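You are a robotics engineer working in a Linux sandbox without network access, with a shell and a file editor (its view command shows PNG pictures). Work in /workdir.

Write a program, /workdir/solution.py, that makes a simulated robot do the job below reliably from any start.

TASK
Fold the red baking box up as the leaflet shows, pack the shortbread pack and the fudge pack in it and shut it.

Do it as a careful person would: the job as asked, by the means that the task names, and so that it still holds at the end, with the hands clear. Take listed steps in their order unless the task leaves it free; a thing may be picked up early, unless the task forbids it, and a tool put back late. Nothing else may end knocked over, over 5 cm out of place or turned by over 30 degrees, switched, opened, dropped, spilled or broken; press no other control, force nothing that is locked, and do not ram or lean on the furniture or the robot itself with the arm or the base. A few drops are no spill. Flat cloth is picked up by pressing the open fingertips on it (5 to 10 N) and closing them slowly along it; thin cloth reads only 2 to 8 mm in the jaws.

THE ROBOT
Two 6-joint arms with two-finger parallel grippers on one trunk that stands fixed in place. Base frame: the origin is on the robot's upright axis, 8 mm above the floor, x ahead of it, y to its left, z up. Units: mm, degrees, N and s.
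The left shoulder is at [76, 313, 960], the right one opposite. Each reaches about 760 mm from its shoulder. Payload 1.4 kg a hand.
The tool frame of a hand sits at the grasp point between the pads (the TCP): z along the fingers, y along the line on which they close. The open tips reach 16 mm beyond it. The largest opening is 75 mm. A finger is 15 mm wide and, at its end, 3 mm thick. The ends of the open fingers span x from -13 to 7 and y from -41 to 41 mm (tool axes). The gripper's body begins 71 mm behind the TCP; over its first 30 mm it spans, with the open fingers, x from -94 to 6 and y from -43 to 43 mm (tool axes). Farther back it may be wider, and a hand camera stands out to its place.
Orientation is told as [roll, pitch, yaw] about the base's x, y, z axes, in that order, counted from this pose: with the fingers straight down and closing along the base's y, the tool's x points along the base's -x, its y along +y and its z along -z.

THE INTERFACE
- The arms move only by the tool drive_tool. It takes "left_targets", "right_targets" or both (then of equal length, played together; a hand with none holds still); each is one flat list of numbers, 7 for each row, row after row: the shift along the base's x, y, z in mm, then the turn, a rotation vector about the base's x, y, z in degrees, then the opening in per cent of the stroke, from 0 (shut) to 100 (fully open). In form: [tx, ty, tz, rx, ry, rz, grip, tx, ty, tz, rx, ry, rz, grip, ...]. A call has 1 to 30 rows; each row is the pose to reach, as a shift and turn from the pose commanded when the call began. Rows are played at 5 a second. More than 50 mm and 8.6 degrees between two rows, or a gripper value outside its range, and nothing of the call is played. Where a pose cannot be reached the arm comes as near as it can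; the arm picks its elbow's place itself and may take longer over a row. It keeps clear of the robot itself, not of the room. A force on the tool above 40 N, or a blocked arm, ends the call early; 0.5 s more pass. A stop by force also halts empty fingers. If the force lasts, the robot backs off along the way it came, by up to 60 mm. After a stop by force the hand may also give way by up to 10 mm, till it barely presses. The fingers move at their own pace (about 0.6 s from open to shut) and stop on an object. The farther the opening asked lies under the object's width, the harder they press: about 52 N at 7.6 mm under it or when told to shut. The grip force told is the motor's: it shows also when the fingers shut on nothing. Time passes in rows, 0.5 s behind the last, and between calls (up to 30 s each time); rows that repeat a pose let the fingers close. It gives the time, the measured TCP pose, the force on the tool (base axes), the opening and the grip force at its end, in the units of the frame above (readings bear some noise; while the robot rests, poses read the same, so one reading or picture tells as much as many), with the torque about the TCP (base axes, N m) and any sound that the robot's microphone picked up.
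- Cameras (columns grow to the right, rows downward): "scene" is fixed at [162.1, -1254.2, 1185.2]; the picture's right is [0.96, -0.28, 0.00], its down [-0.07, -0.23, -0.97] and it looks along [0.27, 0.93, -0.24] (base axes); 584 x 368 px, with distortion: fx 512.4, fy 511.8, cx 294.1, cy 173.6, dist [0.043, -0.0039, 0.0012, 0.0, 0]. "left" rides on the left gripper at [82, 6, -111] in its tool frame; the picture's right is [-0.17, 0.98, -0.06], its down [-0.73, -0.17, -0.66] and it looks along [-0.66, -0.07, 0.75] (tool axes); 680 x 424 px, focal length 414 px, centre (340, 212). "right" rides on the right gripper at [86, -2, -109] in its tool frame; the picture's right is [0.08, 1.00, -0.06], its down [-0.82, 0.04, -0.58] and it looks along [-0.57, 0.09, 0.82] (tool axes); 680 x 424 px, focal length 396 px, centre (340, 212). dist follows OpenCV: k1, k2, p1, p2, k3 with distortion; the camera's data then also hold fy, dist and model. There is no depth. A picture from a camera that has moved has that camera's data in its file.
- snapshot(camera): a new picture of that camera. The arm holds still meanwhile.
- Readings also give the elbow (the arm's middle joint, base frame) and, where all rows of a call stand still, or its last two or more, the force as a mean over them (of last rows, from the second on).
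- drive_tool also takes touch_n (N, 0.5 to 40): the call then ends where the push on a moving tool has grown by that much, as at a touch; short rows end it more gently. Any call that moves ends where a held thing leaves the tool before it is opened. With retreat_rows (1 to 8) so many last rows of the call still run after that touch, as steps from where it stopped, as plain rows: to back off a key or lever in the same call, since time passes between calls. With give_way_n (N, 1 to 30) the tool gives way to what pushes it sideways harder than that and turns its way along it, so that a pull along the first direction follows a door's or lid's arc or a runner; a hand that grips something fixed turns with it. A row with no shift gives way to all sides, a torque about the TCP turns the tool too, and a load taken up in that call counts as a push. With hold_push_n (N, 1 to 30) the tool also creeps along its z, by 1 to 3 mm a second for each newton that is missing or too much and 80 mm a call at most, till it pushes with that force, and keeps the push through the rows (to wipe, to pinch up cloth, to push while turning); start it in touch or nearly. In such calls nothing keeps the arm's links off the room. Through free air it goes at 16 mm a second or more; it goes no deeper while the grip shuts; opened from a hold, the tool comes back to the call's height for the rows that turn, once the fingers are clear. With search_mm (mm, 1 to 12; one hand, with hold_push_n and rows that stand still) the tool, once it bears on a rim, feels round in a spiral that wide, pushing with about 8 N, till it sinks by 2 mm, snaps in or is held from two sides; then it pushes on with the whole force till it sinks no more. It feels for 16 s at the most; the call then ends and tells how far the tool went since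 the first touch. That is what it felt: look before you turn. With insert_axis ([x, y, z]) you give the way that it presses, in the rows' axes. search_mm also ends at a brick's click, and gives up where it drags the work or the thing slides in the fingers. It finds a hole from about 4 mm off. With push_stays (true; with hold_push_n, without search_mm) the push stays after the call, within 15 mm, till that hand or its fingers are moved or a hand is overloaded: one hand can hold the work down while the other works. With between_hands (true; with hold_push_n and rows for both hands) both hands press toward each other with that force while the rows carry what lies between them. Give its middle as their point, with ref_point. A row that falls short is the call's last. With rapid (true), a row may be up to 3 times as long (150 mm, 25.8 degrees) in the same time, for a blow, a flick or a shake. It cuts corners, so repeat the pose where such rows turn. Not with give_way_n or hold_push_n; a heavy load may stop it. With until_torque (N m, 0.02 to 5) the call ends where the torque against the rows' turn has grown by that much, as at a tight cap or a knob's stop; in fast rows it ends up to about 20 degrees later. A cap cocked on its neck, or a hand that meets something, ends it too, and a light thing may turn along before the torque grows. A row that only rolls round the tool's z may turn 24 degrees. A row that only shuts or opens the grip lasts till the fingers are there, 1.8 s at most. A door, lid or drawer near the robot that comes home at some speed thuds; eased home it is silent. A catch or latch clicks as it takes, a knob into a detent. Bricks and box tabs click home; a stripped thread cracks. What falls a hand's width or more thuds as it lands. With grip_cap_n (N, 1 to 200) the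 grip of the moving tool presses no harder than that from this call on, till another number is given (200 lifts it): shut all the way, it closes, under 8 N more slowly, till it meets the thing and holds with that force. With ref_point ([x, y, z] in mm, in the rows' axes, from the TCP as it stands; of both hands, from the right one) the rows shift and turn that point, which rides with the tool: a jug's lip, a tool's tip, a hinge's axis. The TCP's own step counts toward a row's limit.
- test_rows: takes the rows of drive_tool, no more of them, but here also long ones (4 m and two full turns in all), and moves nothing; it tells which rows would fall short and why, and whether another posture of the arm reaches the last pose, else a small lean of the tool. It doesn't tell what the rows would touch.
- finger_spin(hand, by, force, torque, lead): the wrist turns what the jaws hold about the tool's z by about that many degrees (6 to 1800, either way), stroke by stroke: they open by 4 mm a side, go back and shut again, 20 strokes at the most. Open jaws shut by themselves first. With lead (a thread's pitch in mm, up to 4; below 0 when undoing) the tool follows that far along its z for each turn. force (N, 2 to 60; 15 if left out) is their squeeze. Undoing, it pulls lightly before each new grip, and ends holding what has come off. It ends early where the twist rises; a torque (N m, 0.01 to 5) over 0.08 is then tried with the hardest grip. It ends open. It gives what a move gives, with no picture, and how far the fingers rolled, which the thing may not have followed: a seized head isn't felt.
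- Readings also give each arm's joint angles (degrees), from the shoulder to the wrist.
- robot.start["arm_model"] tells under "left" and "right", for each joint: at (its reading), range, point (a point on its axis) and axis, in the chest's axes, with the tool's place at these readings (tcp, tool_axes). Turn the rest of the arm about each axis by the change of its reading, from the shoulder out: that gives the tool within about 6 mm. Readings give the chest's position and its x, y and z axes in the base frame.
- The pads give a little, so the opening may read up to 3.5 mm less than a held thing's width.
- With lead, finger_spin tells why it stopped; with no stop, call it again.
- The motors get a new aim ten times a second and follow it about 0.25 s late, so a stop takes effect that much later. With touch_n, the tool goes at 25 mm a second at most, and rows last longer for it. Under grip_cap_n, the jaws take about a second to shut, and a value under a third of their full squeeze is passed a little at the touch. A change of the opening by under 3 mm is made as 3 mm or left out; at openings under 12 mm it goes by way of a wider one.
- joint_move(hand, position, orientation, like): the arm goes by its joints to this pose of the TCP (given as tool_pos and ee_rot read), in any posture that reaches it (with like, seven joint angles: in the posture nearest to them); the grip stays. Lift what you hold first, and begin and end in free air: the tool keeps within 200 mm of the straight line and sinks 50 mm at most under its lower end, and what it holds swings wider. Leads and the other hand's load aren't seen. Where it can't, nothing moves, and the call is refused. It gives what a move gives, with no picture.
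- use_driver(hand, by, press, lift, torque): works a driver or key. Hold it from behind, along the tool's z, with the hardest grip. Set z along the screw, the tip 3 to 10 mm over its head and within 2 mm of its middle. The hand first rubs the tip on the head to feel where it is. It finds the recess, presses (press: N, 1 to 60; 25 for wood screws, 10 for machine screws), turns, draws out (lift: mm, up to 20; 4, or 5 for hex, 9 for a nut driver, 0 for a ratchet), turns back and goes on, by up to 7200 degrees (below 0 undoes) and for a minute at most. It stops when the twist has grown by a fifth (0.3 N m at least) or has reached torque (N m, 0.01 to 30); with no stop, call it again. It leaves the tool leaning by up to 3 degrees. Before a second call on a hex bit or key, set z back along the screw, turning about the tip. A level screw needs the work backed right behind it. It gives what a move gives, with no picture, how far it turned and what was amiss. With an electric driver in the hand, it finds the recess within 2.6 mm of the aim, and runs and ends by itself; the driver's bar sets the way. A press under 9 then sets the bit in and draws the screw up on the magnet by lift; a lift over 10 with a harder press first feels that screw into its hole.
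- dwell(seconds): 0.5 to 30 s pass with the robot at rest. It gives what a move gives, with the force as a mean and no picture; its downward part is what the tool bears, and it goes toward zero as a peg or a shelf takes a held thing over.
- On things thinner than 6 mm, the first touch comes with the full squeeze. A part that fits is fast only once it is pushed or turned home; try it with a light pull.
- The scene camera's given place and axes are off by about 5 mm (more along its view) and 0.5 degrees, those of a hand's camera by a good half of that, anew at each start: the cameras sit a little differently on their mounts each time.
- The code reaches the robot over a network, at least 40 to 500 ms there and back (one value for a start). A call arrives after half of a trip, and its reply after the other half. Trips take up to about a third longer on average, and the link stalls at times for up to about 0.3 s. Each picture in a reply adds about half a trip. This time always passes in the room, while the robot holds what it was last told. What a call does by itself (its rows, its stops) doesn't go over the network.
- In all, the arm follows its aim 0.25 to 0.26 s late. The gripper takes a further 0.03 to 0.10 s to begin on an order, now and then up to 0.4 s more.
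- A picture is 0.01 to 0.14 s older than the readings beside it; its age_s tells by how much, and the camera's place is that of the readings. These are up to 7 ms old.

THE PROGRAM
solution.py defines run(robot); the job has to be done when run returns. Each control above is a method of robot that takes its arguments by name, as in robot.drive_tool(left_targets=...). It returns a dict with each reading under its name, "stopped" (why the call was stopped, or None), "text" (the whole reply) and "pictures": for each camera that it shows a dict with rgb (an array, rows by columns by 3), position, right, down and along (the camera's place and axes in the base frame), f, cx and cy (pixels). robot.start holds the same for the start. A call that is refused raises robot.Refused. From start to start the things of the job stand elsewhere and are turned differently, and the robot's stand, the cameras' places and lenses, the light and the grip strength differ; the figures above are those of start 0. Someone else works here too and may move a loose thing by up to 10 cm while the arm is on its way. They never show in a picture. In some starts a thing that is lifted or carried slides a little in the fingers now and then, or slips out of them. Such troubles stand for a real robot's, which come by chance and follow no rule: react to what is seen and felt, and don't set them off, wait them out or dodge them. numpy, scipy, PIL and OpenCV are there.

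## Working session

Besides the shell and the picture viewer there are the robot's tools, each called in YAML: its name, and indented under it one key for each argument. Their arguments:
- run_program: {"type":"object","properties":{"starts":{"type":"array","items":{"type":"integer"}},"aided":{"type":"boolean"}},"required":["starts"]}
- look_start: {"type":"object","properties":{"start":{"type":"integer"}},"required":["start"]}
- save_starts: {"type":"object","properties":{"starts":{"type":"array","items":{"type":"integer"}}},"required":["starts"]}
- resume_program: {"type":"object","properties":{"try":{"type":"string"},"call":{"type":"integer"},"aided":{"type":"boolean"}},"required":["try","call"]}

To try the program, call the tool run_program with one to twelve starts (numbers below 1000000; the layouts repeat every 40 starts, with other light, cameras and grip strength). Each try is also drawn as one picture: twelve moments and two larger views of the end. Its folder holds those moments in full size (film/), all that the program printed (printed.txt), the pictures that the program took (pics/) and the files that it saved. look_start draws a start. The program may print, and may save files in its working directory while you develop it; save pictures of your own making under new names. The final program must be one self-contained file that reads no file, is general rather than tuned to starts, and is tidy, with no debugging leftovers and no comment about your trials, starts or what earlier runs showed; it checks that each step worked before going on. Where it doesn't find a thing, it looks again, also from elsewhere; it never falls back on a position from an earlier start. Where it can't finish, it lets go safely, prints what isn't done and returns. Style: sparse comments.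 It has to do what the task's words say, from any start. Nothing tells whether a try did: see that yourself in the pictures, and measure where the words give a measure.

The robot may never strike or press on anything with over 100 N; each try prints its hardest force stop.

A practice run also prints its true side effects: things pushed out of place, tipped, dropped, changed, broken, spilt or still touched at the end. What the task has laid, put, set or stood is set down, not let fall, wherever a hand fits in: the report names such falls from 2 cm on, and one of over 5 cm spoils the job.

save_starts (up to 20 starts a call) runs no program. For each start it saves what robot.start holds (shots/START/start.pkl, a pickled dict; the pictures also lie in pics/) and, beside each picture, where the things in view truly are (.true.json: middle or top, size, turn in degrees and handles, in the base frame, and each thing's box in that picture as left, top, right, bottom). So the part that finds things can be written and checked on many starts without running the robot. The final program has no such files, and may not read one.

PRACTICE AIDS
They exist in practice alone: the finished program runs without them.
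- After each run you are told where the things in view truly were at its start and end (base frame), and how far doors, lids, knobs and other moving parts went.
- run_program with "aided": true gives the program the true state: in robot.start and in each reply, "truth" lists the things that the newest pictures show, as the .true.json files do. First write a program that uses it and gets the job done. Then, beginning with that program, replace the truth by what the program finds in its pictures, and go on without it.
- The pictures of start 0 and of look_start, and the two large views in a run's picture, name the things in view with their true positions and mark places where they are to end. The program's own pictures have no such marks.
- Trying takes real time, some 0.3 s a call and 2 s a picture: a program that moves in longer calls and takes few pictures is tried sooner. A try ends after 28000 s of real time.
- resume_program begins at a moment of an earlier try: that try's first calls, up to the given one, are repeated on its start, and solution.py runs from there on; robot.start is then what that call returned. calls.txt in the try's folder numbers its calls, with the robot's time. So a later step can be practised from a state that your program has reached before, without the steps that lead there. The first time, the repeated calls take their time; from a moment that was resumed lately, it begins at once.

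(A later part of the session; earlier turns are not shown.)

```bash
cd /workdir/dev && cat hx.py mk.sh o.sh env.py dry.py x1.py
```

```text
# ---- development harness
import pickle, builtins, os
np.set_printoptions(precision=1,suppress=True,linewidth=170)
def print(*a,**k):
    with open('out.txt','a') as f: builtins.print(*a,**k,file=f)
TRUE={'left side':'left side','right side':'right side','left front ear':'left front ear','right front ear':'right front ear','left back ear':'left back ear','right back ear':'right back ear','front wall':'front','wall top':'rim','inner wall':'inner','back wall':'back','lid':'lid','left lid wing':'left wing','right lid wing':'right wing','lid flap':'flap'}
def short(n): return ''.join(w[0] for w in n.split()).upper() if ' ' in n else n
def fv(v,f='%.0f'): return '('+' '.join(f%x for x in v)+')'
class Spy:
    def __init__(s,r): s.r=r; s.start=r.start; s.Refused=r.Refused; s.T={}; s.calls=0; s.clock=0; s.note(r.start)
    def note(s,r):
        s.now={t['name'].replace('red baking box ','').replace('red baking ',''):t for t in r.get('truth') or []}; s.T.update(s.now); s.clock=r.get('clock',s.clock); s.last=r if 'clock' in r else getattr(s,'last',r)
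        ex={k:v for k,v in r.items() if not k.startswith(('left_','right_','chest')) and k not in('text','clock','truth','pictures','taken','arm_model','stops so far') and 'joints allow' not in k and 'mean' not in k and v is not None}
        if ex and 'clock' in r and s.calls: print('  !',s.calls,str(r['stopped'][:90] if r.get('stopped') else ex).replace('out of reach, approached as far as the arm can','short')[:260])
        return r
    def __getattr__(s,k):
        def f(**a): s.calls+=1; return s.note(getattr(s.r,k)(**a))
        return f
    def angles(s): return {TRUE[k]:t['now'] for k,t in s.now.items() if k in TRUE}
class Dev:
    log=[]; shown={}
    def view(s,name,pic=None):
        v=super().view(name,pic); p=dict(v.cam.pic); p['rgb']=cv2.imencode('.png',p['rgb'])[1]
        s.log.append(dict(name=name,pic=p,eye=v.cam.eye,q=v.q,load=v.load,x=s.tracker.x.copy(),P=s.tracker.P.copy(),truth=dict(s.robot.now),call=s.robot.calls,arms={h:(a.q,a.load,a.width) for h,a in s.arms.items()})); return v
    def inject(s):
        for n,a in s.robot.angles().items(): s.tracker.expect(n,a,.4)
    def boot(s):
        T=s.robot.T; t=s.tracker; st=s.robot.start
        t.x[PLACE]=T['box']['centre']; t.x[YAW]=T['box']['yaw']
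        if 'lid' in T and (np.array(T['lid']['centre'])-t.x[PLACE])@t.box.R[:,1]<0: t.x[YAW]+=180
        t.P[PLACE,PLACE]=.3; t.P[YAW,YAW]=.1
        for h in HANDS: s.mount[h]=mount_error(st['pictures'][h],s.arms[h].p,s.arms[h].R,s.arms[h].width)[0]
    def cal(s,h,wide=False):
        v=s.view(h); s.inject(); a=s.arms[h].now().tip-s.tracker.box.origin if h in HANDS else 0
        k=s.tracker.update([v],(60,60,40,30,20,12,8,6,4,3,3) if wide else (16,12,8,6,4,3,3)); s.log[-1]['post']=s.tracker.x.copy()
        print('cal',h,'#%d'%(len(s.log)-1),'%.2f'%k,fv(s.arms[h].now().tip-s.tracker.box.origin-a,'%.1f') if h in HANDS else '')
    def show(s,h,tag=''):
        a=s.arms[h]; b=s.tracker.box; f=a.aim.finger if a.aim else 0; n=a.now(f); out=''
        for k,v in s.robot.angles().items():
            if abs(v-s.shown.get(k,0))>.45: out+=' %s=%.1f'%(short(k),v); s.shown[k]=v
        t=s.robot.now.get('box')
        if t:
            d=np.r_[b.R.T@(t['centre']-b.origin),(t['yaw']-b.yaw+90)%180-90,t['tilt']]
            if abs(d).max()>=1: out+=' dB'+fv(d)
        print(s.robot.calls,tag,h[0],'at',fv(b.R.T@(n.point-b.origin)),'e',fv(b.R.T@(n.point-a.aim.point)) if a.aim else '','r',fv(b.R.T@rvec_(n.R@a.aim.R.T)) if a.aim else '','F',fv(b.R.T@a.force(f),'%.1f'),'|%.0f'%np.linalg.norm(s.robot.last.get(h+'_contact_force',0)),'w%.0f/%.0f'%(a.width,a.squeeze),out)
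    def keep(s,name='state'):
        d={k:v for k,v in s.__dict__.items() if k not in('robot',)}; d['shown']=s.shown
        pickle.dump(dump(d),open('%s_%d.pkl'%(name,s.robot.calls),'wb')); print('kept',name,s.robot.calls,'t=%.0f'%s.robot.clock)
    def restore(s,blob,calls):
        import base64,zlib
        s.__dict__.update(undump(pickle.loads(zlib.decompress(base64.b64decode(blob))),{})); s.robot.calls=calls
        for a in s.arms.values():
            a.tracker=s.tracker
            if a.aim: a.aim.__dict__.setdefault('tighter',0)
    def save(s): pickle.dump(s.log,open('log.pkl','wb'))
rvec_=rotvec
def dump(o):
    if isinstance(o,np.ndarray): return ('@nd',o.tolist())
    if isinstance(o,np.generic): return o.item()
    if isinstance(o,dict): return {k:dump(v) for k,v in o.items()}
    if isinstance(o,(list,tuple)): return type(o)(dump(v) for v in o)
    if hasattr(o,'__dict__'): return ('@obj',type(o).__name__,dump({k:v for k,v in o.__dict__.items() if not(k=='tracker' and type(o).__name__=='Arm')}))
    return o
def undump(o,m):
    if isinstance(o,tuple) and o and isinstance(o[0],str):
        if o[0]=='@nd': return np.array(o[1])
        if o[0]=='@obj': x=object.__new__(globals()[o[1]]); x.__dict__.update(undump(o[2],m)); return x
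    if isinstance(o,dict): return {k:undump(v,m) for k,v in o.items()}
    if isinstance(o,(list,tuple)): return type(o)(undump(v,m) for v in o)
    return o
def frame(z,y):
    z=unit(z); y=unit(y-z*(y@z)); return np.column_stack([np.cross(y,z),y,z])
#!/bin/bash
# usage: mk.sh exp.py [state file]
cd /workdir; cat src/*.py dev/hx.py dev/xp.py dev/$1 > solution.py
if [ -n "$2" ]; then python3 - $2 >> solution.py <<'P'
import sys,zlib,base64,re
print("BLOB=%r\nCALLS=%s"%(base64.b64encode(zlib.compress(open(sys.argv[1],'rb').read())).decode(),re.findall(r'_(\d+)\.pkl',sys.argv[1])[0]))
P
else echo "BLOB=None" >> solution.py; fi
#!/bin/bash
d=$(ls -d /workdir/runs/* | tail -1); echo $d; date +%d_%T; cat $d/out.txt; tail -5 $d/printed.txt
[ -n "$1" ] && python3 /workdir/dev/mont.py $(basename $d) "$@"
exit 0
import glob,pickle,sys,json
for _f in sorted(glob.glob('/workdir/src/*.py')): exec(compile(open(_f).read(),_f,'exec'))
exec(open('/workdir/dev/hx.py').read()); from builtins import print
def rundir(n=''): return sorted(glob.glob('/workdir/runs/%s*'%n))[-1]
def runlog(n=''): return pickle.load(open(rundir(n)+'/log.pkl','rb'))
def mkview(e):
    p=dict(e['pic']); p['rgb']=cv2.imdecode(p['rgb'],1); c=Camera(p); c.eye=e['eye']; return View(e['name'],c,e['q'],e['load'])
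def overlay(v,t,sc=1):
    im=cv2.resize(np.ascontiguousarray(v.cam.pic['rgb'][:,:,::-1]),None,fx=sc,fy=sc,interpolation=cv2.INTER_AREA)
    if t is not None:
        i,P,uv,n=v.rims(t.camera(v)[0],t.box); m,f=v.search(uv,n,3)
        for u,ok in zip(uv,f&(abs(m)<1.5)): cv2.circle(im,tuple(np.round((u+.5)*sc-.5).astype(int).tolist()),1,(0,255,0) if ok else (255,60,0),-1)
    return im
def sheet(ims,cols,out='/workdir/dev/a.png'):
    h=max(i.shape[0] for i in ims); w=max(i.shape[1] for i in ims); S=np.zeros((h*-(-len(ims)//cols),w*min(cols,len(ims)),3),np.uint8)
    for k,i in enumerate(ims): S[k//cols*h:k//cols*h+i.shape[0],k%cols*w:k%cols*w+i.shape[1]]=i
    cv2.imwrite(out,S)
def shot(s):
    T={}
    for c in ('scene','left','right'):
        for t in json.load(open(f'/workdir/shots/{s}/pics/000_{c}.true.json'))['things']: T[t['name'].replace('red baking box ','').replace('red baking ','')]=t
    return pickle.load(open(f'/workdir/shots/{s}/start.pkl','rb')),T
def truepose(T):
    c=np.array(T['box']['centre']); L={'lid flap':(0,332.2),'lid':(0,226.3),'inner wall':(0,-170),'left lid wing':(-100.7,229.5),'right lid wing':(100.7,229.5),'box':(0,0),'wall top':(0,-143.1),'front wall':(0,-115.7),'back wall':(0,115.7),'left side':(-110.7,0),'right side':(110.7,0)}
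    a=np.array([complex(*L[k]) for k in L if k in T]); b=np.array([complex(*T[k]['centre'][:2]) for k in L if k in T])
    r=((b-b.mean())*np.conj(a-a.mean())).sum(); r/=abs(r); o=b.mean()-r*a.mean()
    return np.array([o.real,o.imag,(sum(T['box']['foot_top_z'])+c[2])/3]),np.degrees(np.angle(r))
FLAT_=dict.fromkeys(CREASES,0)
import sys,builtins,pickle,json,os
import numpy as np
s=int(sys.argv[1]); os.chdir('/tmp')
G={}; exec(compile(open('/workdir/solution.py').read(),'/workdir/solution.py','exec'),G)
st=pickle.load(open(f'/workdir/shots/{s}/start.pkl','rb'))
tr=[t for c in('scene','left','right') for t in json.load(open(f'/workdir/shots/{s}/pics/000_{c}.true.json'))['things']]
st['truth']=tr if not G['BLOB'] else []
class M:
    class Refused(Exception): pass
    start=st; cur=dict(st,stopped=None); n=0; rows=0
    def rep(m): return {k:v for k,v in m.cur.items() if k.startswith(('left_','right_')) or k in('clock','stopped','truth')}
    def snapshot(m,camera): m.n+=1; return dict(pictures={camera:dict(st['pictures'][camera])},truth=st['truth'])
    def put(m,h,p,R): m.cur[h+'_tool_pos']=p; m.cur[h+'_ee_rot']=G['to_rpy'](R); return G['inverse'](h,p,R)
    def dwell(m,seconds): m.n+=1; return m.rep()
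    def drive_tool(m,**k):
        m.n+=1
        for h in('left','right'):
            if h+'_targets' in k:
                p0=np.array(m.cur[h+'_tool_pos']); R0=G['from_rpy'](m.cur[h+'_ee_rot']); w=[]; rows=np.reshape(k[h+'_targets'],(-1,7)); m.rows+=len(rows); last=np.zeros(7)
                for r in rows:
                    w.append(m.put(h,p0+r[:3],G['rot'](r[3:6])@R0)); m.cur[h+"_width"]=max(r[6]*.75,64*(k.get("grip_cap_n",200)<20))
                    assert np.linalg.norm(r[:3]-last[:3])<50 and np.linalg.norm(G['rotvec'](G['rot'](r[3:6])@G['rot'](last[3:6]).T))<8.6; last=r
                q,g=min(w,key=lambda a:a[1])
                if g<2: print(' limit',m.n,h,q.round(),round(g,1))
        return m.rep()
m=M()
if G['BLOB']:
    old=G['Dev'].restore
    def restore(s,*a):
        old(s,*a)
        for h,arm in s.arms.items(): m.put(h,*G['forward'](h,arm.order)[:2])
    G['Dev'].restore=restore
G['print']=print if len(sys.argv)>2 else lambda *a,**k:None
G['R_'].look=lambda s,*a,**k:None
last={}; worst={}
def check(g,h,a):
    B=G['hand_balls'](h,a); last[h]=B; o=G['OTHER'][h]; r=G['RADII']; b=g.tracker.box
    if o not in last: last[o]=G['hand_balls'](o,g.arms[o].aim or g.arms[o].now())
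    big=r>10.5; d={'trunk':G['gap_to_trunk'](B)-10,'hand':G['gap_between'](B,last[o]),'table':(B[:,2]-r)[big].min()-b.origin[2]+10,'joint':g.tracker.joints_for(h,a.tip,a.R)[1]+12}
    P=b.edges(B[0])[0]; D=np.linalg.norm(P[:,None]-B[big],axis=2)-r[big]; d['box']=D.min()+12
    for k,v in d.items(): worst[k]=min(worst.get(k,99),v)
def wrapf(name):
    f=getattr(G['Rig'],name)
    def w(g,*a,**k):
        worst.clear(); G['_g']=g
        if name=='travel':
            for h,aim in a[0].items():
                arm=g.arms[h]; q0=arm.q; q1=g.tracker.joints_for(h,aim.tip,aim.R)[0]
                for t in np.linspace(0,1,15): check(g,h,G['Aim'](*g.tracker.true_pose(h,q0+(q1-q0)*t)[:2],aim.width))
        r=f(g,*a,**k); bad={k:round(v-{'trunk':-10,'hand':0,'table':10}.get(k,12)) for k,v in worst.items() if v<18}
        if bad:
            import traceback; print(' ',m.n,name,[(x.name,x.lineno) for x in traceback.extract_stack() if 'solution' in x.filename and x.name!='mv'][-1],a[0] if name=='move' else list(a[0]),bad)
        return r
    setattr(G['Rig'],name,w)
wrapf('move'); wrapf('travel'); oo=G['Arm'].orders
def orders(arm,aims):
    for a in aims: check(G['_g'],arm.hand,a)
    return oo(arm,aims)
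G['Arm'].orders=orders; on=G['Arm'].now
G['Arm'].now=lambda arm,finger=0: G['Aim'](arm.aim.tip+arm.aim.R[:,1]*finger*arm.aim.width/2,arm.aim.R,arm.aim.width,finger) if arm.aim else on(arm,finger)
G['Dev'].cal=lambda s,*a,**k:None; G['Dev'].save=lambda s:None
G['run'](m); print('calls',m.n,'rows',m.rows)
def run(robot):
    g=R_(Spy(robot)); g.restore(BLOB,CALLS); F='right'; K='left'
    try:
        tuck2(g,F,K,first=False)
    except SystemExit: pass
    finally: g.save()
```

```bash
cd /workdir && ls runs | tail -30; ls runs/069*; cat dev/x2.py dev/x3.py dev/t.py dev/mont.py; cat runs/069*/printed.txt | tail -20
```

```text
040_start51
041_start51
042_start51
043_start51
044_start51
045_start51
046_start51
047_start51
048_start51
049_start51
050_start51
051_start51
052_start51
053_start51
054_start51
055_start51
056_start51
057_start51
058_start51
059_start51
060_start51
061_start51
062_start51
063_start51
064_start51
065_start51
066_start51
067_start51
068_start51
069_start51
calls.txt
film
film.png
log.pkl
out.txt
pics
printed.txt
solution.py
state_335.pkl
def run(robot):
    g=R_(Spy(robot)); g.restore(BLOB,CALLS)
    try:
        h='right'; L=47.7; name='right side'; f=-1
        pinch(g,h,name,L,-50,f,top=42,cap=10,bb=20,s=4.6,press=15); g.keep()
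        hold(g,'left',(-30,35),(0,.8),24); assert g.arms['left'].aim
        def A(r,a=0,dz=0,roll=3,push=0,turn=0,down=0,w=40):
            b=g.tracker.box; c,u,ax=b.crease(name); d=u*cos(a)+Z*sin(a); n=Z*cos(a)-u*sin(a)
            return Aim(c-25*b.R[:,1]+d*r-1.5*n+Z*dz,rot(-ax*roll)@rot(b.R[:,0]*np.interp(a,[20,60],[15,30]))@frame(-Z,f*u),w,f,-push*d+turn*n-down*Z)
        s=g.shown[name]; d=L*sin(s)-3
        if s<6: return
        g.move(h,A(L+6,s,dz=0)); g.cal(h)
        g.move(h,A(L+6,s,dz=-d),A(L,s,dz=-d,push=3),step=4); g.show(h,'bite')
        P=lambda k:A(L,k,dz=-np.interp(k,[60,90],[d,10]),push=np.interp(k,[30,65],[3,0]),turn=min(3.,(k-s)/5)) if k<87 else A(L-10,k,turn=4)
        for a in(30,45,60,75,90):
            g.move(h,*[P(k) for k in(a-10,a-5,a)],step=4); g.show(h,'a%d'%a); g.settle(h,2,1); g.show(h,' s')
        g.keep()
        for top in(90,105,120,135,150,165):
            g.move(h,*[P(k) for k in range(max(90,top-45),top+1,5)],step=4); g.settle(h); g.show(h,'top%d'%top); g.view(h); g.arms[h].extra*=0
            g.move(h,*[A(L-10,k) for k in range(top-15,89,-15)],A(L-12,90).but(36*X-8*Z),step=8); g.show(h,'back'); g.tracker.unsettle(3,2); g.cal(h)
        g.robot.dwell(seconds=20); g.show(h,'dwell'); g.view('scene'); g.view('left')
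        g.keep()
    finally: g.save()
def run(robot):
    g=R_(Spy(robot)); g.boot()
    try:
        Rl=frame(np.array([0.3,-sin(45),-cos(45)]),X)
        if Rl[2,0]>0: Rl=Rl@spin(2,180)
        g.travel({'left':Aim([330,90,930],Rl,75),'right':Aim([400,-90,900],frame(-Z,Y)@spin(2,20),75)})
        g.view('left')
        for a in (-70,-25):
            g.travel({'right':Aim([400,-90,900],frame(-Z,Y)@spin(2,a),75)}); g.view('left')
        g.travel({'right':Aim([400,-90,830],frame(-Z,Y)@spin(2,20),0)}); g.view('left')
        g.travel({'right':Aim([400,-90,830],frame(-Z,Y)@spin(2,-70),0)}); g.view('left')
        g.travel({'right':Aim([300,-700,900],frame(-Z,Y),0)}); g.view('scene')
    finally: g.save()
exec(open('/workdir/dev/env.py').read())
import time
from multiprocessing import Pool
cv2.setNumThreads(1)
def one(s):
    st,T=shot(s); o,yaw=truepose(T); t=Tracker(); V=[]; t0=time.time()
    for c in ('scene','left','right'):
        q=inverse(c,np.array(st[c+'_tool_pos']),from_rpy(st[c+'_ee_rot']))[0] if c!='scene' else None
        V.append(View(c,Camera(st['pictures'][c]),q))
    ok=find_blank(t,V); out='%d %d %s %.0f %.0fs'%(s,ok,fv(t.box.origin-o),wrap(t.box.yaw-yaw),time.time()-t0)
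    for k in PACKS:
        out+=' |'
        for v in V:
            l,p,y=find_pack(k,v,t.camera(v)[0],np.array([480,0,t.x[2]+18.5]),(320,800)); d=np.linalg.norm((p-T[k+' pack']['centre'])[:2])
            out+=' %s%.0f'%('' if d<70 else 'x',l*100)
    return out
R=Pool(2).map(one,range(40))
for a,b in zip(R[::2],R[1::2]): print(a.ljust(62),b)
# mont.py run sel cols scale [overlay]
exec(open('/workdir/dev/env.py').read())
a=sys.argv[1:]+[None]*5; L=runlog(a[0] or ''); sel=a[1] or ':'
idx=eval('list(range(len(L)))[%s]'%sel) if ':' in sel else eval('[%s]'%sel); ims=[]
for i in idx:
    e=L[i]; t=None
    if a[4]: t=Tracker(); t.x=e.get('post',e['x'])
    im=overlay(mkview(e),t,float(a[3] or .65)); cv2.putText(im,'%d %s c%d'%(i,e['name'],e['call']),(4,14),0,.5,(0,255,255)); ims.append(im)
sheet(ims,int(a[2] or 3))
```

View /workdir/start0/pics/000_scene.png

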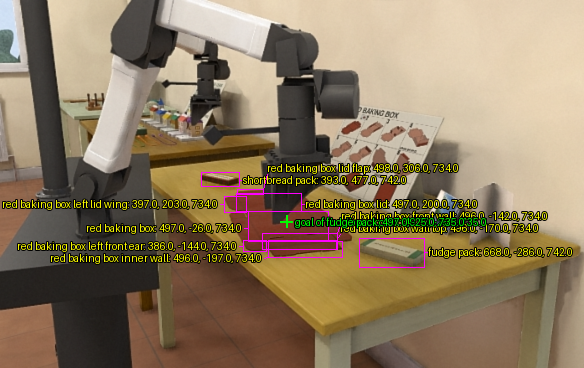

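```bash
cd /workdir && for r in 04{4,5,6,7,8,9} 05{0,1,2,3,4,5,6,7,8,9} 06{0,1,2,3,4,5,6,7,8}; do echo "== $r $(grep -o '^CALLS=.*' runs/${r}*/solution.py) $(ls runs/${r}*/ | grep state | tr '\n' ' ')"; sed -n '/^def run/,/^BLOB/p' runs/${r}*/solution.py | grep -v '^BLOB' | grep -v 'def run\|try:\|except\|finally\|g=R_' | cut -c1-260; done
```

```text
== 044 CALLS=8 state_28.pkl state_38.pkl 
        a=g.arms['left'].aim; g.move('left',a.but(force=(0,0,0)),a.but(shift=60*Z,force=(0,0,0)))
        hold(g,'left',(-22,72),tool(X,28*Y),24,60)
        h='right'; name='right side'; L=47.7
        pinch(g,h,name,L,55); g.look(h); g.keep()
        c,u,ax=g.tracker.box.crease(name); d=-Y; R=tool(-d,d*12); f=np.sign(R[:,1]@u); r=38
        P=lambda o,z,F=(0,0,0):Aim(c+55*d+u*o+Z*z,R,60,f,F)
        def A(a,F): return P(L*cos(a)+1.5,L*sin(a)-10,-F*u+.2*F*Z*cos(a)) if a<90 else P(r*cos(a)+1.5*sin(a),r*sin(a)-4*cos(a),F*(-u*sin(a)+Z*cos(a)))
        g.mv(h,'a',A(25,0),A(35,2),A(55,4),A(75,4),A(90,4),step=6)
        for a,F in ((105,4.5),(120,5),(130,5.5),(140,6),(150,6),(160,6),(170,6),(180,7)):
            g.mv(h,'a%d'%a,A(a,F),step=3)
        g.mv(h,'free',P(-r*.7,r*.8),P(0,L-8),P(15,L-8),P(15,L+25)); g.keep()
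== 045 CALLS=38 state_54.pkl state_68.pkl state_82.pkl 
        n='left side'; pinch(g,'right',n,47.7,55,cap=9); flatten(g,'right',n,47.7,55)
        g.keep()
        for s in (1,-1): ear(g,'right',s,-1,w=0)
        g.keep()
        pinch(g,'right','inner',44.3,0,n=2); g.look('right')
        g.keep(); g.view('scene')
== 046 CALLS=54 state_70.pkl state_80.pkl 
        for s in (1,-1): ear(g,'right',s,-1,w=42)
        g.keep()
        pinch(g,'right','inner',44.3,0,n=1); g.look('right')
        g.keep(); g.view('scene')
== 047 CALLS=80 
        front(g,'right'); g.keep(); g.view('right'); g.view('scene')
== 048 CALLS=80 
        front(g,'right'); g.keep(); g.view('right'); g.view('scene')
== 049 CALLS=54 
        h='right'; c,u,ax=g.tracker.box.crease('right side'); d=-g.tracker.box.R[:,1]; L=47.7; r=40
        R=lambda roll:tool(-d,d*12+u*roll); f=-np.sign(R(0)[:,1]@u)
        P=lambda o,z,F=(0,0,0),roll=0:Aim(c+10*d+u*o+Z*z,R(roll),0,f,F)
        def A(a,F,fa=None):
            fa=fa or a; return P(r*cos(a)+4*sin(a),r*sin(a)-2*cos(a),F*(-u*sin(fa)+Z*cos(fa)),10)
        g.travel({h:P(25,75).but(width=75)}); g.look(h,True)
        g.move(h,P(25,36),A(80,0),A(100,1.5),A(120,3),step=6); g.mv(h,'135',A(135,5),step=4)
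        for F,a in ((10,140),(16,145),(22,150),(28,155)): g.mv(h,'F%d'%F,A(a,F,max(158,a+15)))
        g.view(h)
        g.mv(h,'free',A(135,2.5),A(110,0),P(20,L-8),P(20,L+25)); g.view(h)
== 050 CALLS=54 state_106.pkl state_66.pkl state_93.pkl 
        for n in ('left side','right side'): flatten(g,h,n,47.7,45,again=True)
        g.keep()
        for s in (1,-1): ear(g,h,s,-1)
        pinch(g,h,'inner',44.3,0,n=1); g.keep()
        front(g,h); g.keep(); g.view(h); g.view('scene')
== 051 CALLS=106 state_118.pkl 
        b=g.tracker.box; v=b.R[:,1]; bl=b.R[:,0]*np.sign(b.R[0,0]); f=np.sign(tool(bl)[:,1]@v)
        A=lambda y,z,roll,w=0,F=(0,0):Aim(g.tracker.box.at(x,y,z),tool(bl,-v*roll),w,f,v*F[0]+Z*F[1])
        def over(a,r=36,F=5): return A(-89+r*sin(a)-3*cos(a),48+r*cos(a),22,max(0,r*sin(a)+16-3*cos(a)),(F*cos(a+15),-F*sin(a+15)))
        g.move(h,A(-70,95,0,50),A(-105,90,22,50),A(-100,63,22,50))
        g.mv(h,'again',A(-90,60,22,50,(1,-1)),A(-72,57,22,50,(1,-3)),over(90,F=4),over(105,F=4),step=5)
        g.mv(h,'o135',over(120),over(135).but(R=tool(bl,-v*10),width=36),step=5)
        g.mv(h,'down',A(-65,18,0,29,(0,-3)),step=4)
        g.mv(h,'pre',A(-72,16,0,19),A(-72,16,0,19),step=30,grip_cap_n=12)
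        g.mv(h,'low',A(-68,8,0,25,(0,-4)),step=4)
        for cap in (20,30,40,200):
            g.mv(h,'click%d'%cap,A(-85,8,0,0),A(-85,8,0,0),A(-85,8,0,0),step=30,grip_cap_n=cap)
            if g.arms[h].width<12: break
        g.view(h)
        g.mv(h,'open',A(-70,16,0,36),A(-70,70,0,36),grip_cap_n=200); print(g.sounds)
        g.keep(); g.view(h); g.view('scene')
== 052 CALLS=93 state_107.pkl state_110.pkl 
        front(g,h); g.keep(); g.view(h)
== 053 CALLS=93 state_101.pkl state_114.pkl state_118.pkl 
        pinch(g,h,'inner',44.3,0,n=2,n0=1); g.keep()
        front(g,h); g.keep(); g.view(h)
== 054 CALLS=93 state_106.pkl state_110.pkl 
        front(g,h); g.keep(); g.view(h)
== 055 CALLS=110 state_145.pkl state_162.pkl 
        g.park(K); seat(g,F)
        hold(g,F,(-10,-20),tool(X,-20*Y),24)
        for s in (1,-1): ear(g,K,s,1)
        g.keep()
        pinch(g,K,'flap',39.7,0,n=1); raise_back(g,K); g.keep()
== 056 CALLS=162 state_169.pkl 
        a=g.arms[F].aim; g.move(F,a.but(force=0*Z),a.but(force=0*Z,shift=80*Z))
        A=lambda z,f=0:Aim(g.tracker.box.at(0,91.6,z),tool(X,-10*X),70,force=-f*Z)
        g.travel({F:A(80).but(width=75)}); g.look(F)
        g.move(F,A(80),A(15)); g.move(F,A(2.5),A(2.5,3),step=4); g.mv(F,'hold',A(2.5,24))
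        a=g.arms[K].aim; g.mv(K,'off',a.but(force=0*Z),a.but(force=0*Z,shift=80*Z)); g.keep()
        for n in ('right wing','left wing','flap'):
            if n!='flap': pinch(g,K,n,39.7,5,n=1)
            else: g.move(K,Aim(g.tracker.box.at(0,330,70),tool(X,-12*X),60))
            flatten(g,K,n,39.7,5,top=178,M=170,press=20)
        g.keep(); g.view('scene')
== 057 CALLS=169 
        for n in ('right wing','left wing','flap'):
            if n!='flap':
                for r0 in (-4,-7,-7):
                    pinch(g,K,n,39.7,5,n=1,r0=r0)
                    if g.shown.get(n,20)>15: break
            else: g.move(K,Aim(g.tracker.box.at(0,330,70),tool(X,-12*X),60))
            flatten(g,K,n,39.7,5,top=178,M=170,press=20)
        g.keep(); g.view('scene')
== 058 CALLS=169 state_205.pkl 
        for n in ('right wing','left wing','flap'):
            if n!='flap':
                for r0 in range(4):
                    pinch(g,K,n,39.7,5,n=1,cap=12,press=24)
                    if g.shown.get(n,20)>15: break
            else: g.move(K,Aim(g.tracker.box.at(0,330,70),tool(X,-12*X),60))
            flatten(g,K,n,39.7,5,top=178,M=170,press=20)
        g.keep(); g.view('scene')
== 059 CALLS=205 
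        n='left wing'
        for k in range(4):
            pinch(g,K,n,39.7,5,n=1,cap=12,press=24)
            if g.shown.get(n,0)>15: break
        flatten(g,K,n,39.7,5,top=174,M=170,press=10); g.keep()
        g.park(K)
        a=g.arms[F].aim; g.mv(F,'release',a.but(force=0*Z),a.but(force=0*Z,shift=30*Z-10*Y),a.but(force=0*Z,shift=80*Z-30*Y),step=6)
        A=lambda z,f=0:Aim(g.tracker.box.at(0,-88,z),tool(X,-30*Y),0,force=-f*Z)
        g.travel({F:A(100).but(width=75)}); g.look(F); g.move(F,A(90),A(58)); g.mv(F,'hold',A(51),A(51,10),step=4); g.keep()
        close(g,F,K)
== 060 CALLS=205 state_273.pkl state_280.pkl state_289.pkl 
        n='left wing'
        for k in range(4):
            pinch(g,K,n,39.7,5)
            if g.shown.get(n,0)>15: break
        flatten(g,K,n,39.7,5,top=174,M=170,press=10); g.keep()
        g.park(K)
        a=g.arms[F].aim; g.mv(F,'release',a.but(force=0*Z),a.but(force=0*Z,shift=30*Z-10*Y),a.but(force=0*Z,shift=80*Z-30*Y),step=6)
        A=lambda z,f=0:Aim(g.tracker.box.at(0,-88,z),tool(X,-30*Y),0,force=-f*Z)
        g.travel({F:A(100).but(width=75)}); g.look(F); g.move(F,A(90),A(58)); g.mv(F,'hold',A(51),A(51,10),step=4); g.keep()
        close(g,F,K)
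== 061 CALLS=280 state_287.pkl state_296.pkl 
        lift(g,K); g.keep(); close(g,F,K)
== 062 CALLS=296 state_305.pkl 
        b=g.tracker.box; v=-b.R[:,1]; bl=b.R[:,0]*np.sign(b.R[0,0]); f=np.sign(tool(bl)[:,1]@v); h=K
        A=lambda y,z,roll,w=0,F=(0,0):Aim(g.tracker.box.at(0,y,z),tool(bl,-v*roll),w,f,v*F[0]+Z*F[1])
        ov=lambda a,r=148,F=1.2:A(91.6-r*sin(a)+3*cos(a),48+r*cos(a)+1.5*sin(a),41-a*.2,0,(F*cos(a),-F*sin(a)))
        a=g.arms[F].aim; print(a.R,a.finger,b.R.T@(a.point-b.origin)); g.show(F)
        k=np.sign(a.R[:,1]@v); a=a.but(finger=k)
        g.mv(h,'l75',ov(75),step=6); g.mv(h,'l77',ov(77),step=4)
        for w in (14,18): g.mv(F,'tuck',a.but(width=w),a.but(width=w)); g.show(h); g.view(F)
        g.mv(h,'l82',ov(82,F=2.5),step=4); g.view(F)
        g.mv(F,'shut',a,a); g.keep()
        g.mv(h,'l90',ov(90),step=4); g.view(F)
        for P in (5,10,18): g.mv(h,'P%d'%P,ov(90,F=P))
        g.mv(h,'off',ov(90),ov(75,F=0)); g.view(F); g.robot.dwell(seconds=10); g.show(h); g.view('scene')
== 063 CALLS=287 state_313.pkl state_332.pkl 
        unbend(g,K,(45,30,15,0)); lift(g,K,g.shown['flap']); close(g,F,K)
== 064 CALLS=287 state_296.pkl state_313.pkl state_326.pkl 
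        a=g.arms[F].aim; g.mv(F,'press',a.but(force=-26*Z))
        unbend(g,K,(45,30,15)); g.mv(F,'press',a); g.look(K); g.keep(); lift(g,K,g.shown['flap']); g.look(K); close(g,F,K)
== 065 CALLS=287 state_292.pkl state_308.pkl state_311.pkl state_326.pkl 
        a=g.arms[F].aim; g.mv(F,'press',a.but(force=-25*Z))
        unbend(g,K,(45,)); g.keep(); lift(g,K,g.shown['flap']); close(g,F,K)
== 066 CALLS=313 
        a=g.arms[F].aim; g.mv(F,'press',a.but(force=-24*Z+2*Y))
        tuck(g,F,K)
        g.move(K,g.arms[K].aim.but(shift=60*Z+40*Y)); g.move(F,a.but(force=0*Z),a.but(force=0*Z,shift=30*Z-60*Y,width=75)); g.show(F); g.view(F); g.robot.dwell(seconds=30); g.show(F); g.view('scene')
== 067 CALLS=313 state_320.pkl state_336.pkl 
        tuck2(g,F,K)
== 068 CALLS=320 state_336.pkl 
        tuck2(g,F,K,first=False)
```

View /workdir/runs/069_start51/film.png

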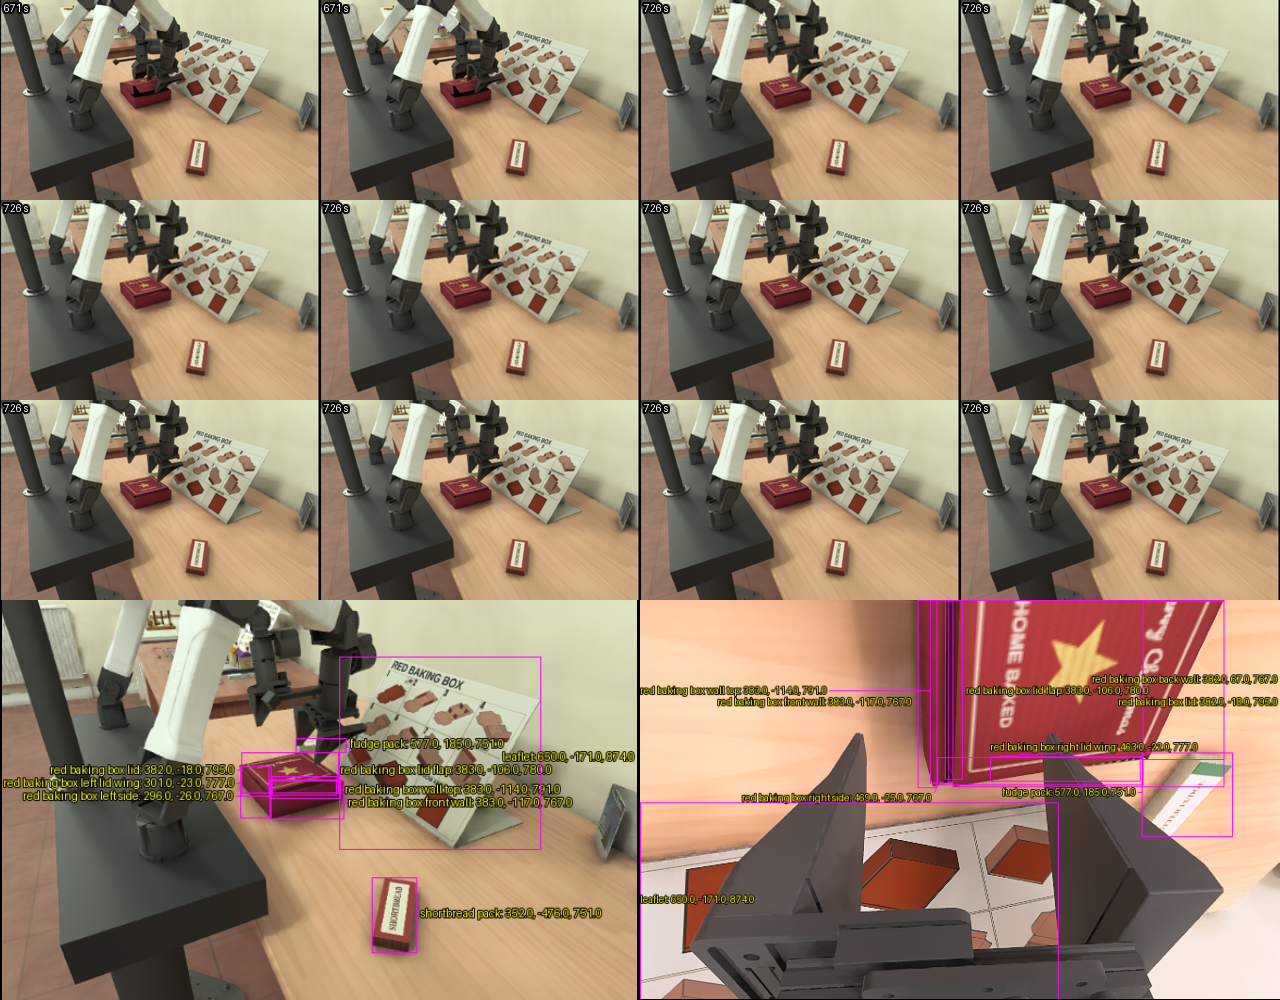

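```bash
cd /workdir && for r in 050 053 054; do echo "== $r"; cut -c1-170 runs/${r}*/out.txt | head -48; done
```

```text
== 050
58 over r at (-62 -42 28) e (0 3 -1) r (0 -0 0) F (3.4 -0.4 -1.9) |9 w60/2  LS=135.2
59 flat r at (-58 -42 23) e (-2 3 -1) r (0 -0 -0) F (5.6 -0.4 -23.0) |27 w60/3  LBE=-25.0 LS=146.7 LFE=-25.1
60 free r at (-106 -45 72) e (1 -1 -1) r (0 0 0) F (-0.1 -0.0 -0.1) |2 w60/0  LS=82.7 LBE=-19.0 LFE=-19.0
64 over r at (62 -50 28) e (1 -5 -2) r (-1 0 -0) F (-3.5 0.7 -3.4) |9 w60/1  RS=135.7 RFE=-2.3 RBE=-2.3
65 flat r at (57 -52 23) e (2 -7 -1) r (-1 -1 -0) F (-6.2 0.5 -22.7) |24 w60/2  RS=145.4 RFE=-21.7 RBE=-21.7
66 free r at (106 -46 69) e (-1 -1 -4) r (-0 0 -0) F (-0.2 0.0 1.2) |2 w60/0  RS=83.9 RFE=-15.0 RBE=-15.0
kept state 66 t=143
70 in1 r at (69 -126 9) e (-3 -1 -3) r (-0 1 -0) F (-0.9 0.3 -0.3) |7 w0/40  RFE=28.9
71 in2 r at (46 -99 9) e (-2 -0 -3) r (-0 0 -0) F (-0.1 0.7 0.8) |5 w0/40  RFE=80.8
72 in3 r at (60 -59 19) e (2 2 1) r (1 -0 0) F (0.2 0.8 -0.7) |5 w56/0  RFE=138.5 RS=77.7
73 squeeze r at (89 -58 17) e (1 -2 -1) r (-1 0 0) F (0.5 0.7 -0.6) |3 w12/0  RFE=165.9 RS=86.6
74 open r at (90 -57 16) e (1 -1 -2) r (-0 -0 -0) F (-0.3 0.0 0.5) |6 w75/0  RFE=91.8 RS=85.5
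75 free r at (102 -52 77) e (2 -2 -3) r (-0 0 0) F (0.3 0.7 -1.4) |2 w75/0  RS=84.2
79 in1 r at (-70 -125 11) e (2 -0 -1) r (-0 -0 -0) F (0.8 -0.3 0.9) |4 w0/40  LFE=31.2
80 in2 r at (-45 -97 13) e (3 2 1) r (0 -1 0) F (-0.2 0.5 0.4) |4 w0/40  LFE=84.3 LS=83.5
81 in3 r at (-60 -58 18) e (-2 3 -0) r (1 0 0) F (-0.2 0.6 -0.8) |3 w55/0  LFE=138.3 LS=77.4
82 squeeze r at (-88 -57 17) e (0 -1 -1) r (-0 0 0) F (0.1 -0.0 0.5) |3 w8/4  LFE=172.0 LS=89.5
83 open r at (-93 -56 16) e (-4 -0 -2) r (-0 1 0) F (0.4 -0.9 1.7) |3 w75/0  LFE=92.5 LS=83.5
84 free r at (-100 -50 81) e (0 -0 1) r (0 -0 0) F (-0.1 0.3 -0.7) |2 w75/0  LS=83.0
92 roll r at (-2 -125 5) e (-2 6 -3) r (-1 1 -0) F (0.1 5.7 -23.4) |27 w60/7  inner=24.6 rim=15.0
93 up r at (-1 -123 14) e (-1 -0 -1) r (-0 0 0) F (0.1 0.0 -0.1) |5 w74/0  inner=6.3 rim=0.1
kept state 93 t=208
96 up60 r at (-2 -132 78) e (-2 5 5) r (1 0 0) F (0.4 1.7 0.2) |3 w0/40  inner=16.6 rim=8.5 front=52.2
97 up95 r at (-2 -85 85) e (-2 2 2) r (1 0 0) F (0.2 1.5 -0.7) |3 w0/40  inner=15.5 rim=7.5 front=85.1
98 o45 r at (-1 -60 74) e (-1 6 0) r (1 0 -0) F (0.2 0.6 -2.8) |5 w39/0  inner=24.4 rim=28.8 front=91.3 LFE=98.7 RFE=100.9
99 o75 r at (0 -53 56) e (0 2 -1) r (0 0 -0) F (0.1 -0.8 -4.1) |6 w50/1  rim=57.0 inner=26.2 LFE=97.9 RFE=96.9
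100 o105 r at (1 -57 34) e (1 -4 -5) r (-1 -0 -0) F (-0.5 -2.6 -2.9) |5 w50/2  rim=92.1 front=88.6 inner=29.1 LFE=91.1 RFE=91.1 LS=89.3 RS=89.3
102 o135 r at (0 -66 26) e (0 -4 4) r (-0 0 -0) F (-0.3 -3.2 -4.9) |6 w34/2  rim=97.4 inner=45.4 LFE=89.7 RFE=89.7 LS=90.0 RS=90.0
103 down r at (0 -65 20) e (0 3 4) r (1 0 -0) F (0.0 -0.4 -4.7) |7 w25/3  inner=54.4
104 click r at (1 -72 19) e (1 16 3) r (1 -1 0) F (-0.1 -1.0 -0.0) |7 w20/24  inner=67.2 rim=93.2 LS=89.5
106 open r at (-1 -72 68) e (-1 -2 -2) r (-0 0 0) F (0.0 0.1 0.3) |3 w36/0  inner=33.1 rim=55.8 front=51.2 LFE=87.5 RFE=87.9 LS=83.1 RS=84.2
[]
kept state 106 t=232
== 053
100 roll r at (-2 -117 6) e (-2 9 -2) r (0 1 0) F (0.2 5.3 -23.6) |25 w65/8  inner=40.0 rim=11.7 RFE=95.2 RS=85.2
101 up r at (-1 -123 15) e (-1 -0 0) r (-0 0 0) F (0.1 0.0 -0.1) |3 w74/0  inner=15.8 rim=0.5 RFE=91.6 RS=84.2
kept state 101 t=223
104 up30 r at (-1 -161 42) e (-1 -1 3) r (1 -0 -0) F (-0.4 2.5 -0.1) |7 w0/40  inner=34.3 rim=10.6 front=14.7
105 up60 r at (1 -131 71) e (1 2 3) r (1 -0 -0) F (-0.5 1.8 0.1) |4 w0/40  inner=32.6 front=44.3
106 up95 r at (-1 -79 81) e (-1 3 -0) r (1 0 -0) F (-0.1 1.1 -0.5) |5 w0/40  inner=26.0 rim=6.7 front=86.7
107 o45 r at (-0 -64 78) e (-0 3 -1) r (0 0 0) F (0.1 1.1 -2.4) |5 w40/0  inner=36.2 rim=11.8 front=90.8 LFE=93.0 RFE=93.9
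108 o75 r at (-0 -55 61) e (-0 1 -2) r (0 0 -0) F (-0.2 -0.4 -4.4) |5 w50/2  rim=15.8 inner=65.2 LFE=93.7 RFE=94.7
109 o105 r at (1 -61 37) e (1 -6 -4) r (-1 -0 -0) F (-0.4 -1.4 -3.4) |6 w50/2  inner=108.5 LFE=91.0 RFE=91.6
110 o135 r at (1 -62 33) e (1 1 11) r (1 0 -0) F (-0.3 -2.7 -7.7) |7 w34/2  rim=17.4 inner=114.5 front=89.5 LFE=89.5 RFE=89.7 LS=83.7
112 down r at (0 -61 28) e (0 5 8) r (2 -0 -0) F (-0.2 -1.6 -8.4) |9 w29/8  inner=117.9 rim=21.5 LS=84.7 RS=84.8
113 pre r at (1 -64 26) e (1 8 8) r (1 -0 0) F (-0.0 -0.2 -7.1) |11 w27/12  inner=120.6 rim=23.0 LS=85.4 RS=85.4
114 low r at (2 -63 6) e (2 3 -2) r (0 -1 -0) F (-0.1 -0.5 -1.2) |4 w28/2  inner=124.7 front=90.2 rim=26.4 LS=86.6 RS=86.6
kept state 114 t=249
115 click20 r at (2 -69 5) e (2 16 -3) r (0 -1 -0) F (0.1 -0.6 2.9) |4 w22/16  inner=125.9 rim=33.4
116 click30 r at (1 -83 5) e (1 2 -3) r (-1 -0 0) F (-0.2 0.3 1.7) |5 w9/26  front=90.7 inner=123.9 rim=54.5 LFE=90.0 LS=87.4 RS=87.4
118 open r at (-1 -70 68) e (-1 0 -2) r (0 0 0) F (0.0 -0.4 0.6) |3 w36/0  inner=73.1 rim=27.4 front=51.9 LFE=87.9 RFE=87.9 LS=83.0 RS=84.2
[]
kept state 118 t=255
== 054
96 up30 r at (-0 -173 42) e (-0 -12 3) r (-2 -0 -1) F (-0.0 6.0 -1.6) |9 w0/40  inner=24.8 rim=14.6 front=10.4
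97 up60 r at (1 -132 72) e (1 1 5) r (1 -0 0) F (0.1 2.5 -0.4) |4 w0/40  inner=21.7 rim=16.8 front=44.8
98 up95 r at (-2 -78 81) e (-2 4 0) r (1 0 -0) F (0.2 1.0 0.1) |3 w0/40  inner=18.1 rim=13.7 front=86.8
99 o45 r at (-1 -59 73) e (-1 8 1) r (1 -0 0) F (0.1 0.3 -2.8) |7 w38/1  inner=29.3 rim=26.3 front=91.0 LFE=95.3 RFE=96.7
100 o75 r at (-1 -53 55) e (-1 4 -2) r (0 0 -0) F (0.0 -1.4 -3.6) |6 w49/2  rim=56.5 inner=29.8 front=89.9 LFE=96.2 RFE=95.0
101 o105 r at (1 -58 37) e (1 -3 -2) r (-0 -0 -0) F (-0.5 -2.4 -4.1) |5 w48/1  rim=83.5 front=87.4 inner=36.0 LFE=90.3 RFE=90.3 LS=88.3 RS=88.3
102 o135 r at (0 -66 27) e (0 -3 3) r (-0 0 -0) F (-0.2 -3.2 -5.2) |6 w35/2  rim=96.7 front=88.3 inner=46.0 LS=90.0 RS=90.0
104 down r at (0 -62 17) e (0 4 -3) r (1 -0 -0) F (-0.0 -1.9 -3.9) |6 w29/2  inner=51.5 rim=97.2 LFE=89.5 RFE=89.5
105 pre r at (1 -70 16) e (1 2 -2) r (0 -0 0) F (-0.1 -0.1 -3.7) |2 w22/12  inner=62.4 rim=96.6
106 low r at (2 -63 2) e (2 3 -6) r (0 -1 -0) F (-0.1 -0.9 -0.7) |5 w27/13  inner=61.2
kept state 106 t=232
107 click20 r at (1 -71 3) e (1 14 -5) r (1 -0 -0) F (-0.3 -1.2 2.6) |4 w22/16  inner=77.6 rim=86.2
108 click30 r at (2 -83 4) e (2 2 -4) r (-0 -0 0) F (-0.4 0.0 1.5) |6 w9/29  front=89.9 inner=107.6 rim=72.6 LS=88.4 RS=88.4
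110 open r at (-1 -71 68) e (-1 -1 -2) r (0 0 0) F (-0.0 -0.1 0.2) |1 w36/0  rim=76.9 inner=102.1
[]
kept state 110 t=238
```

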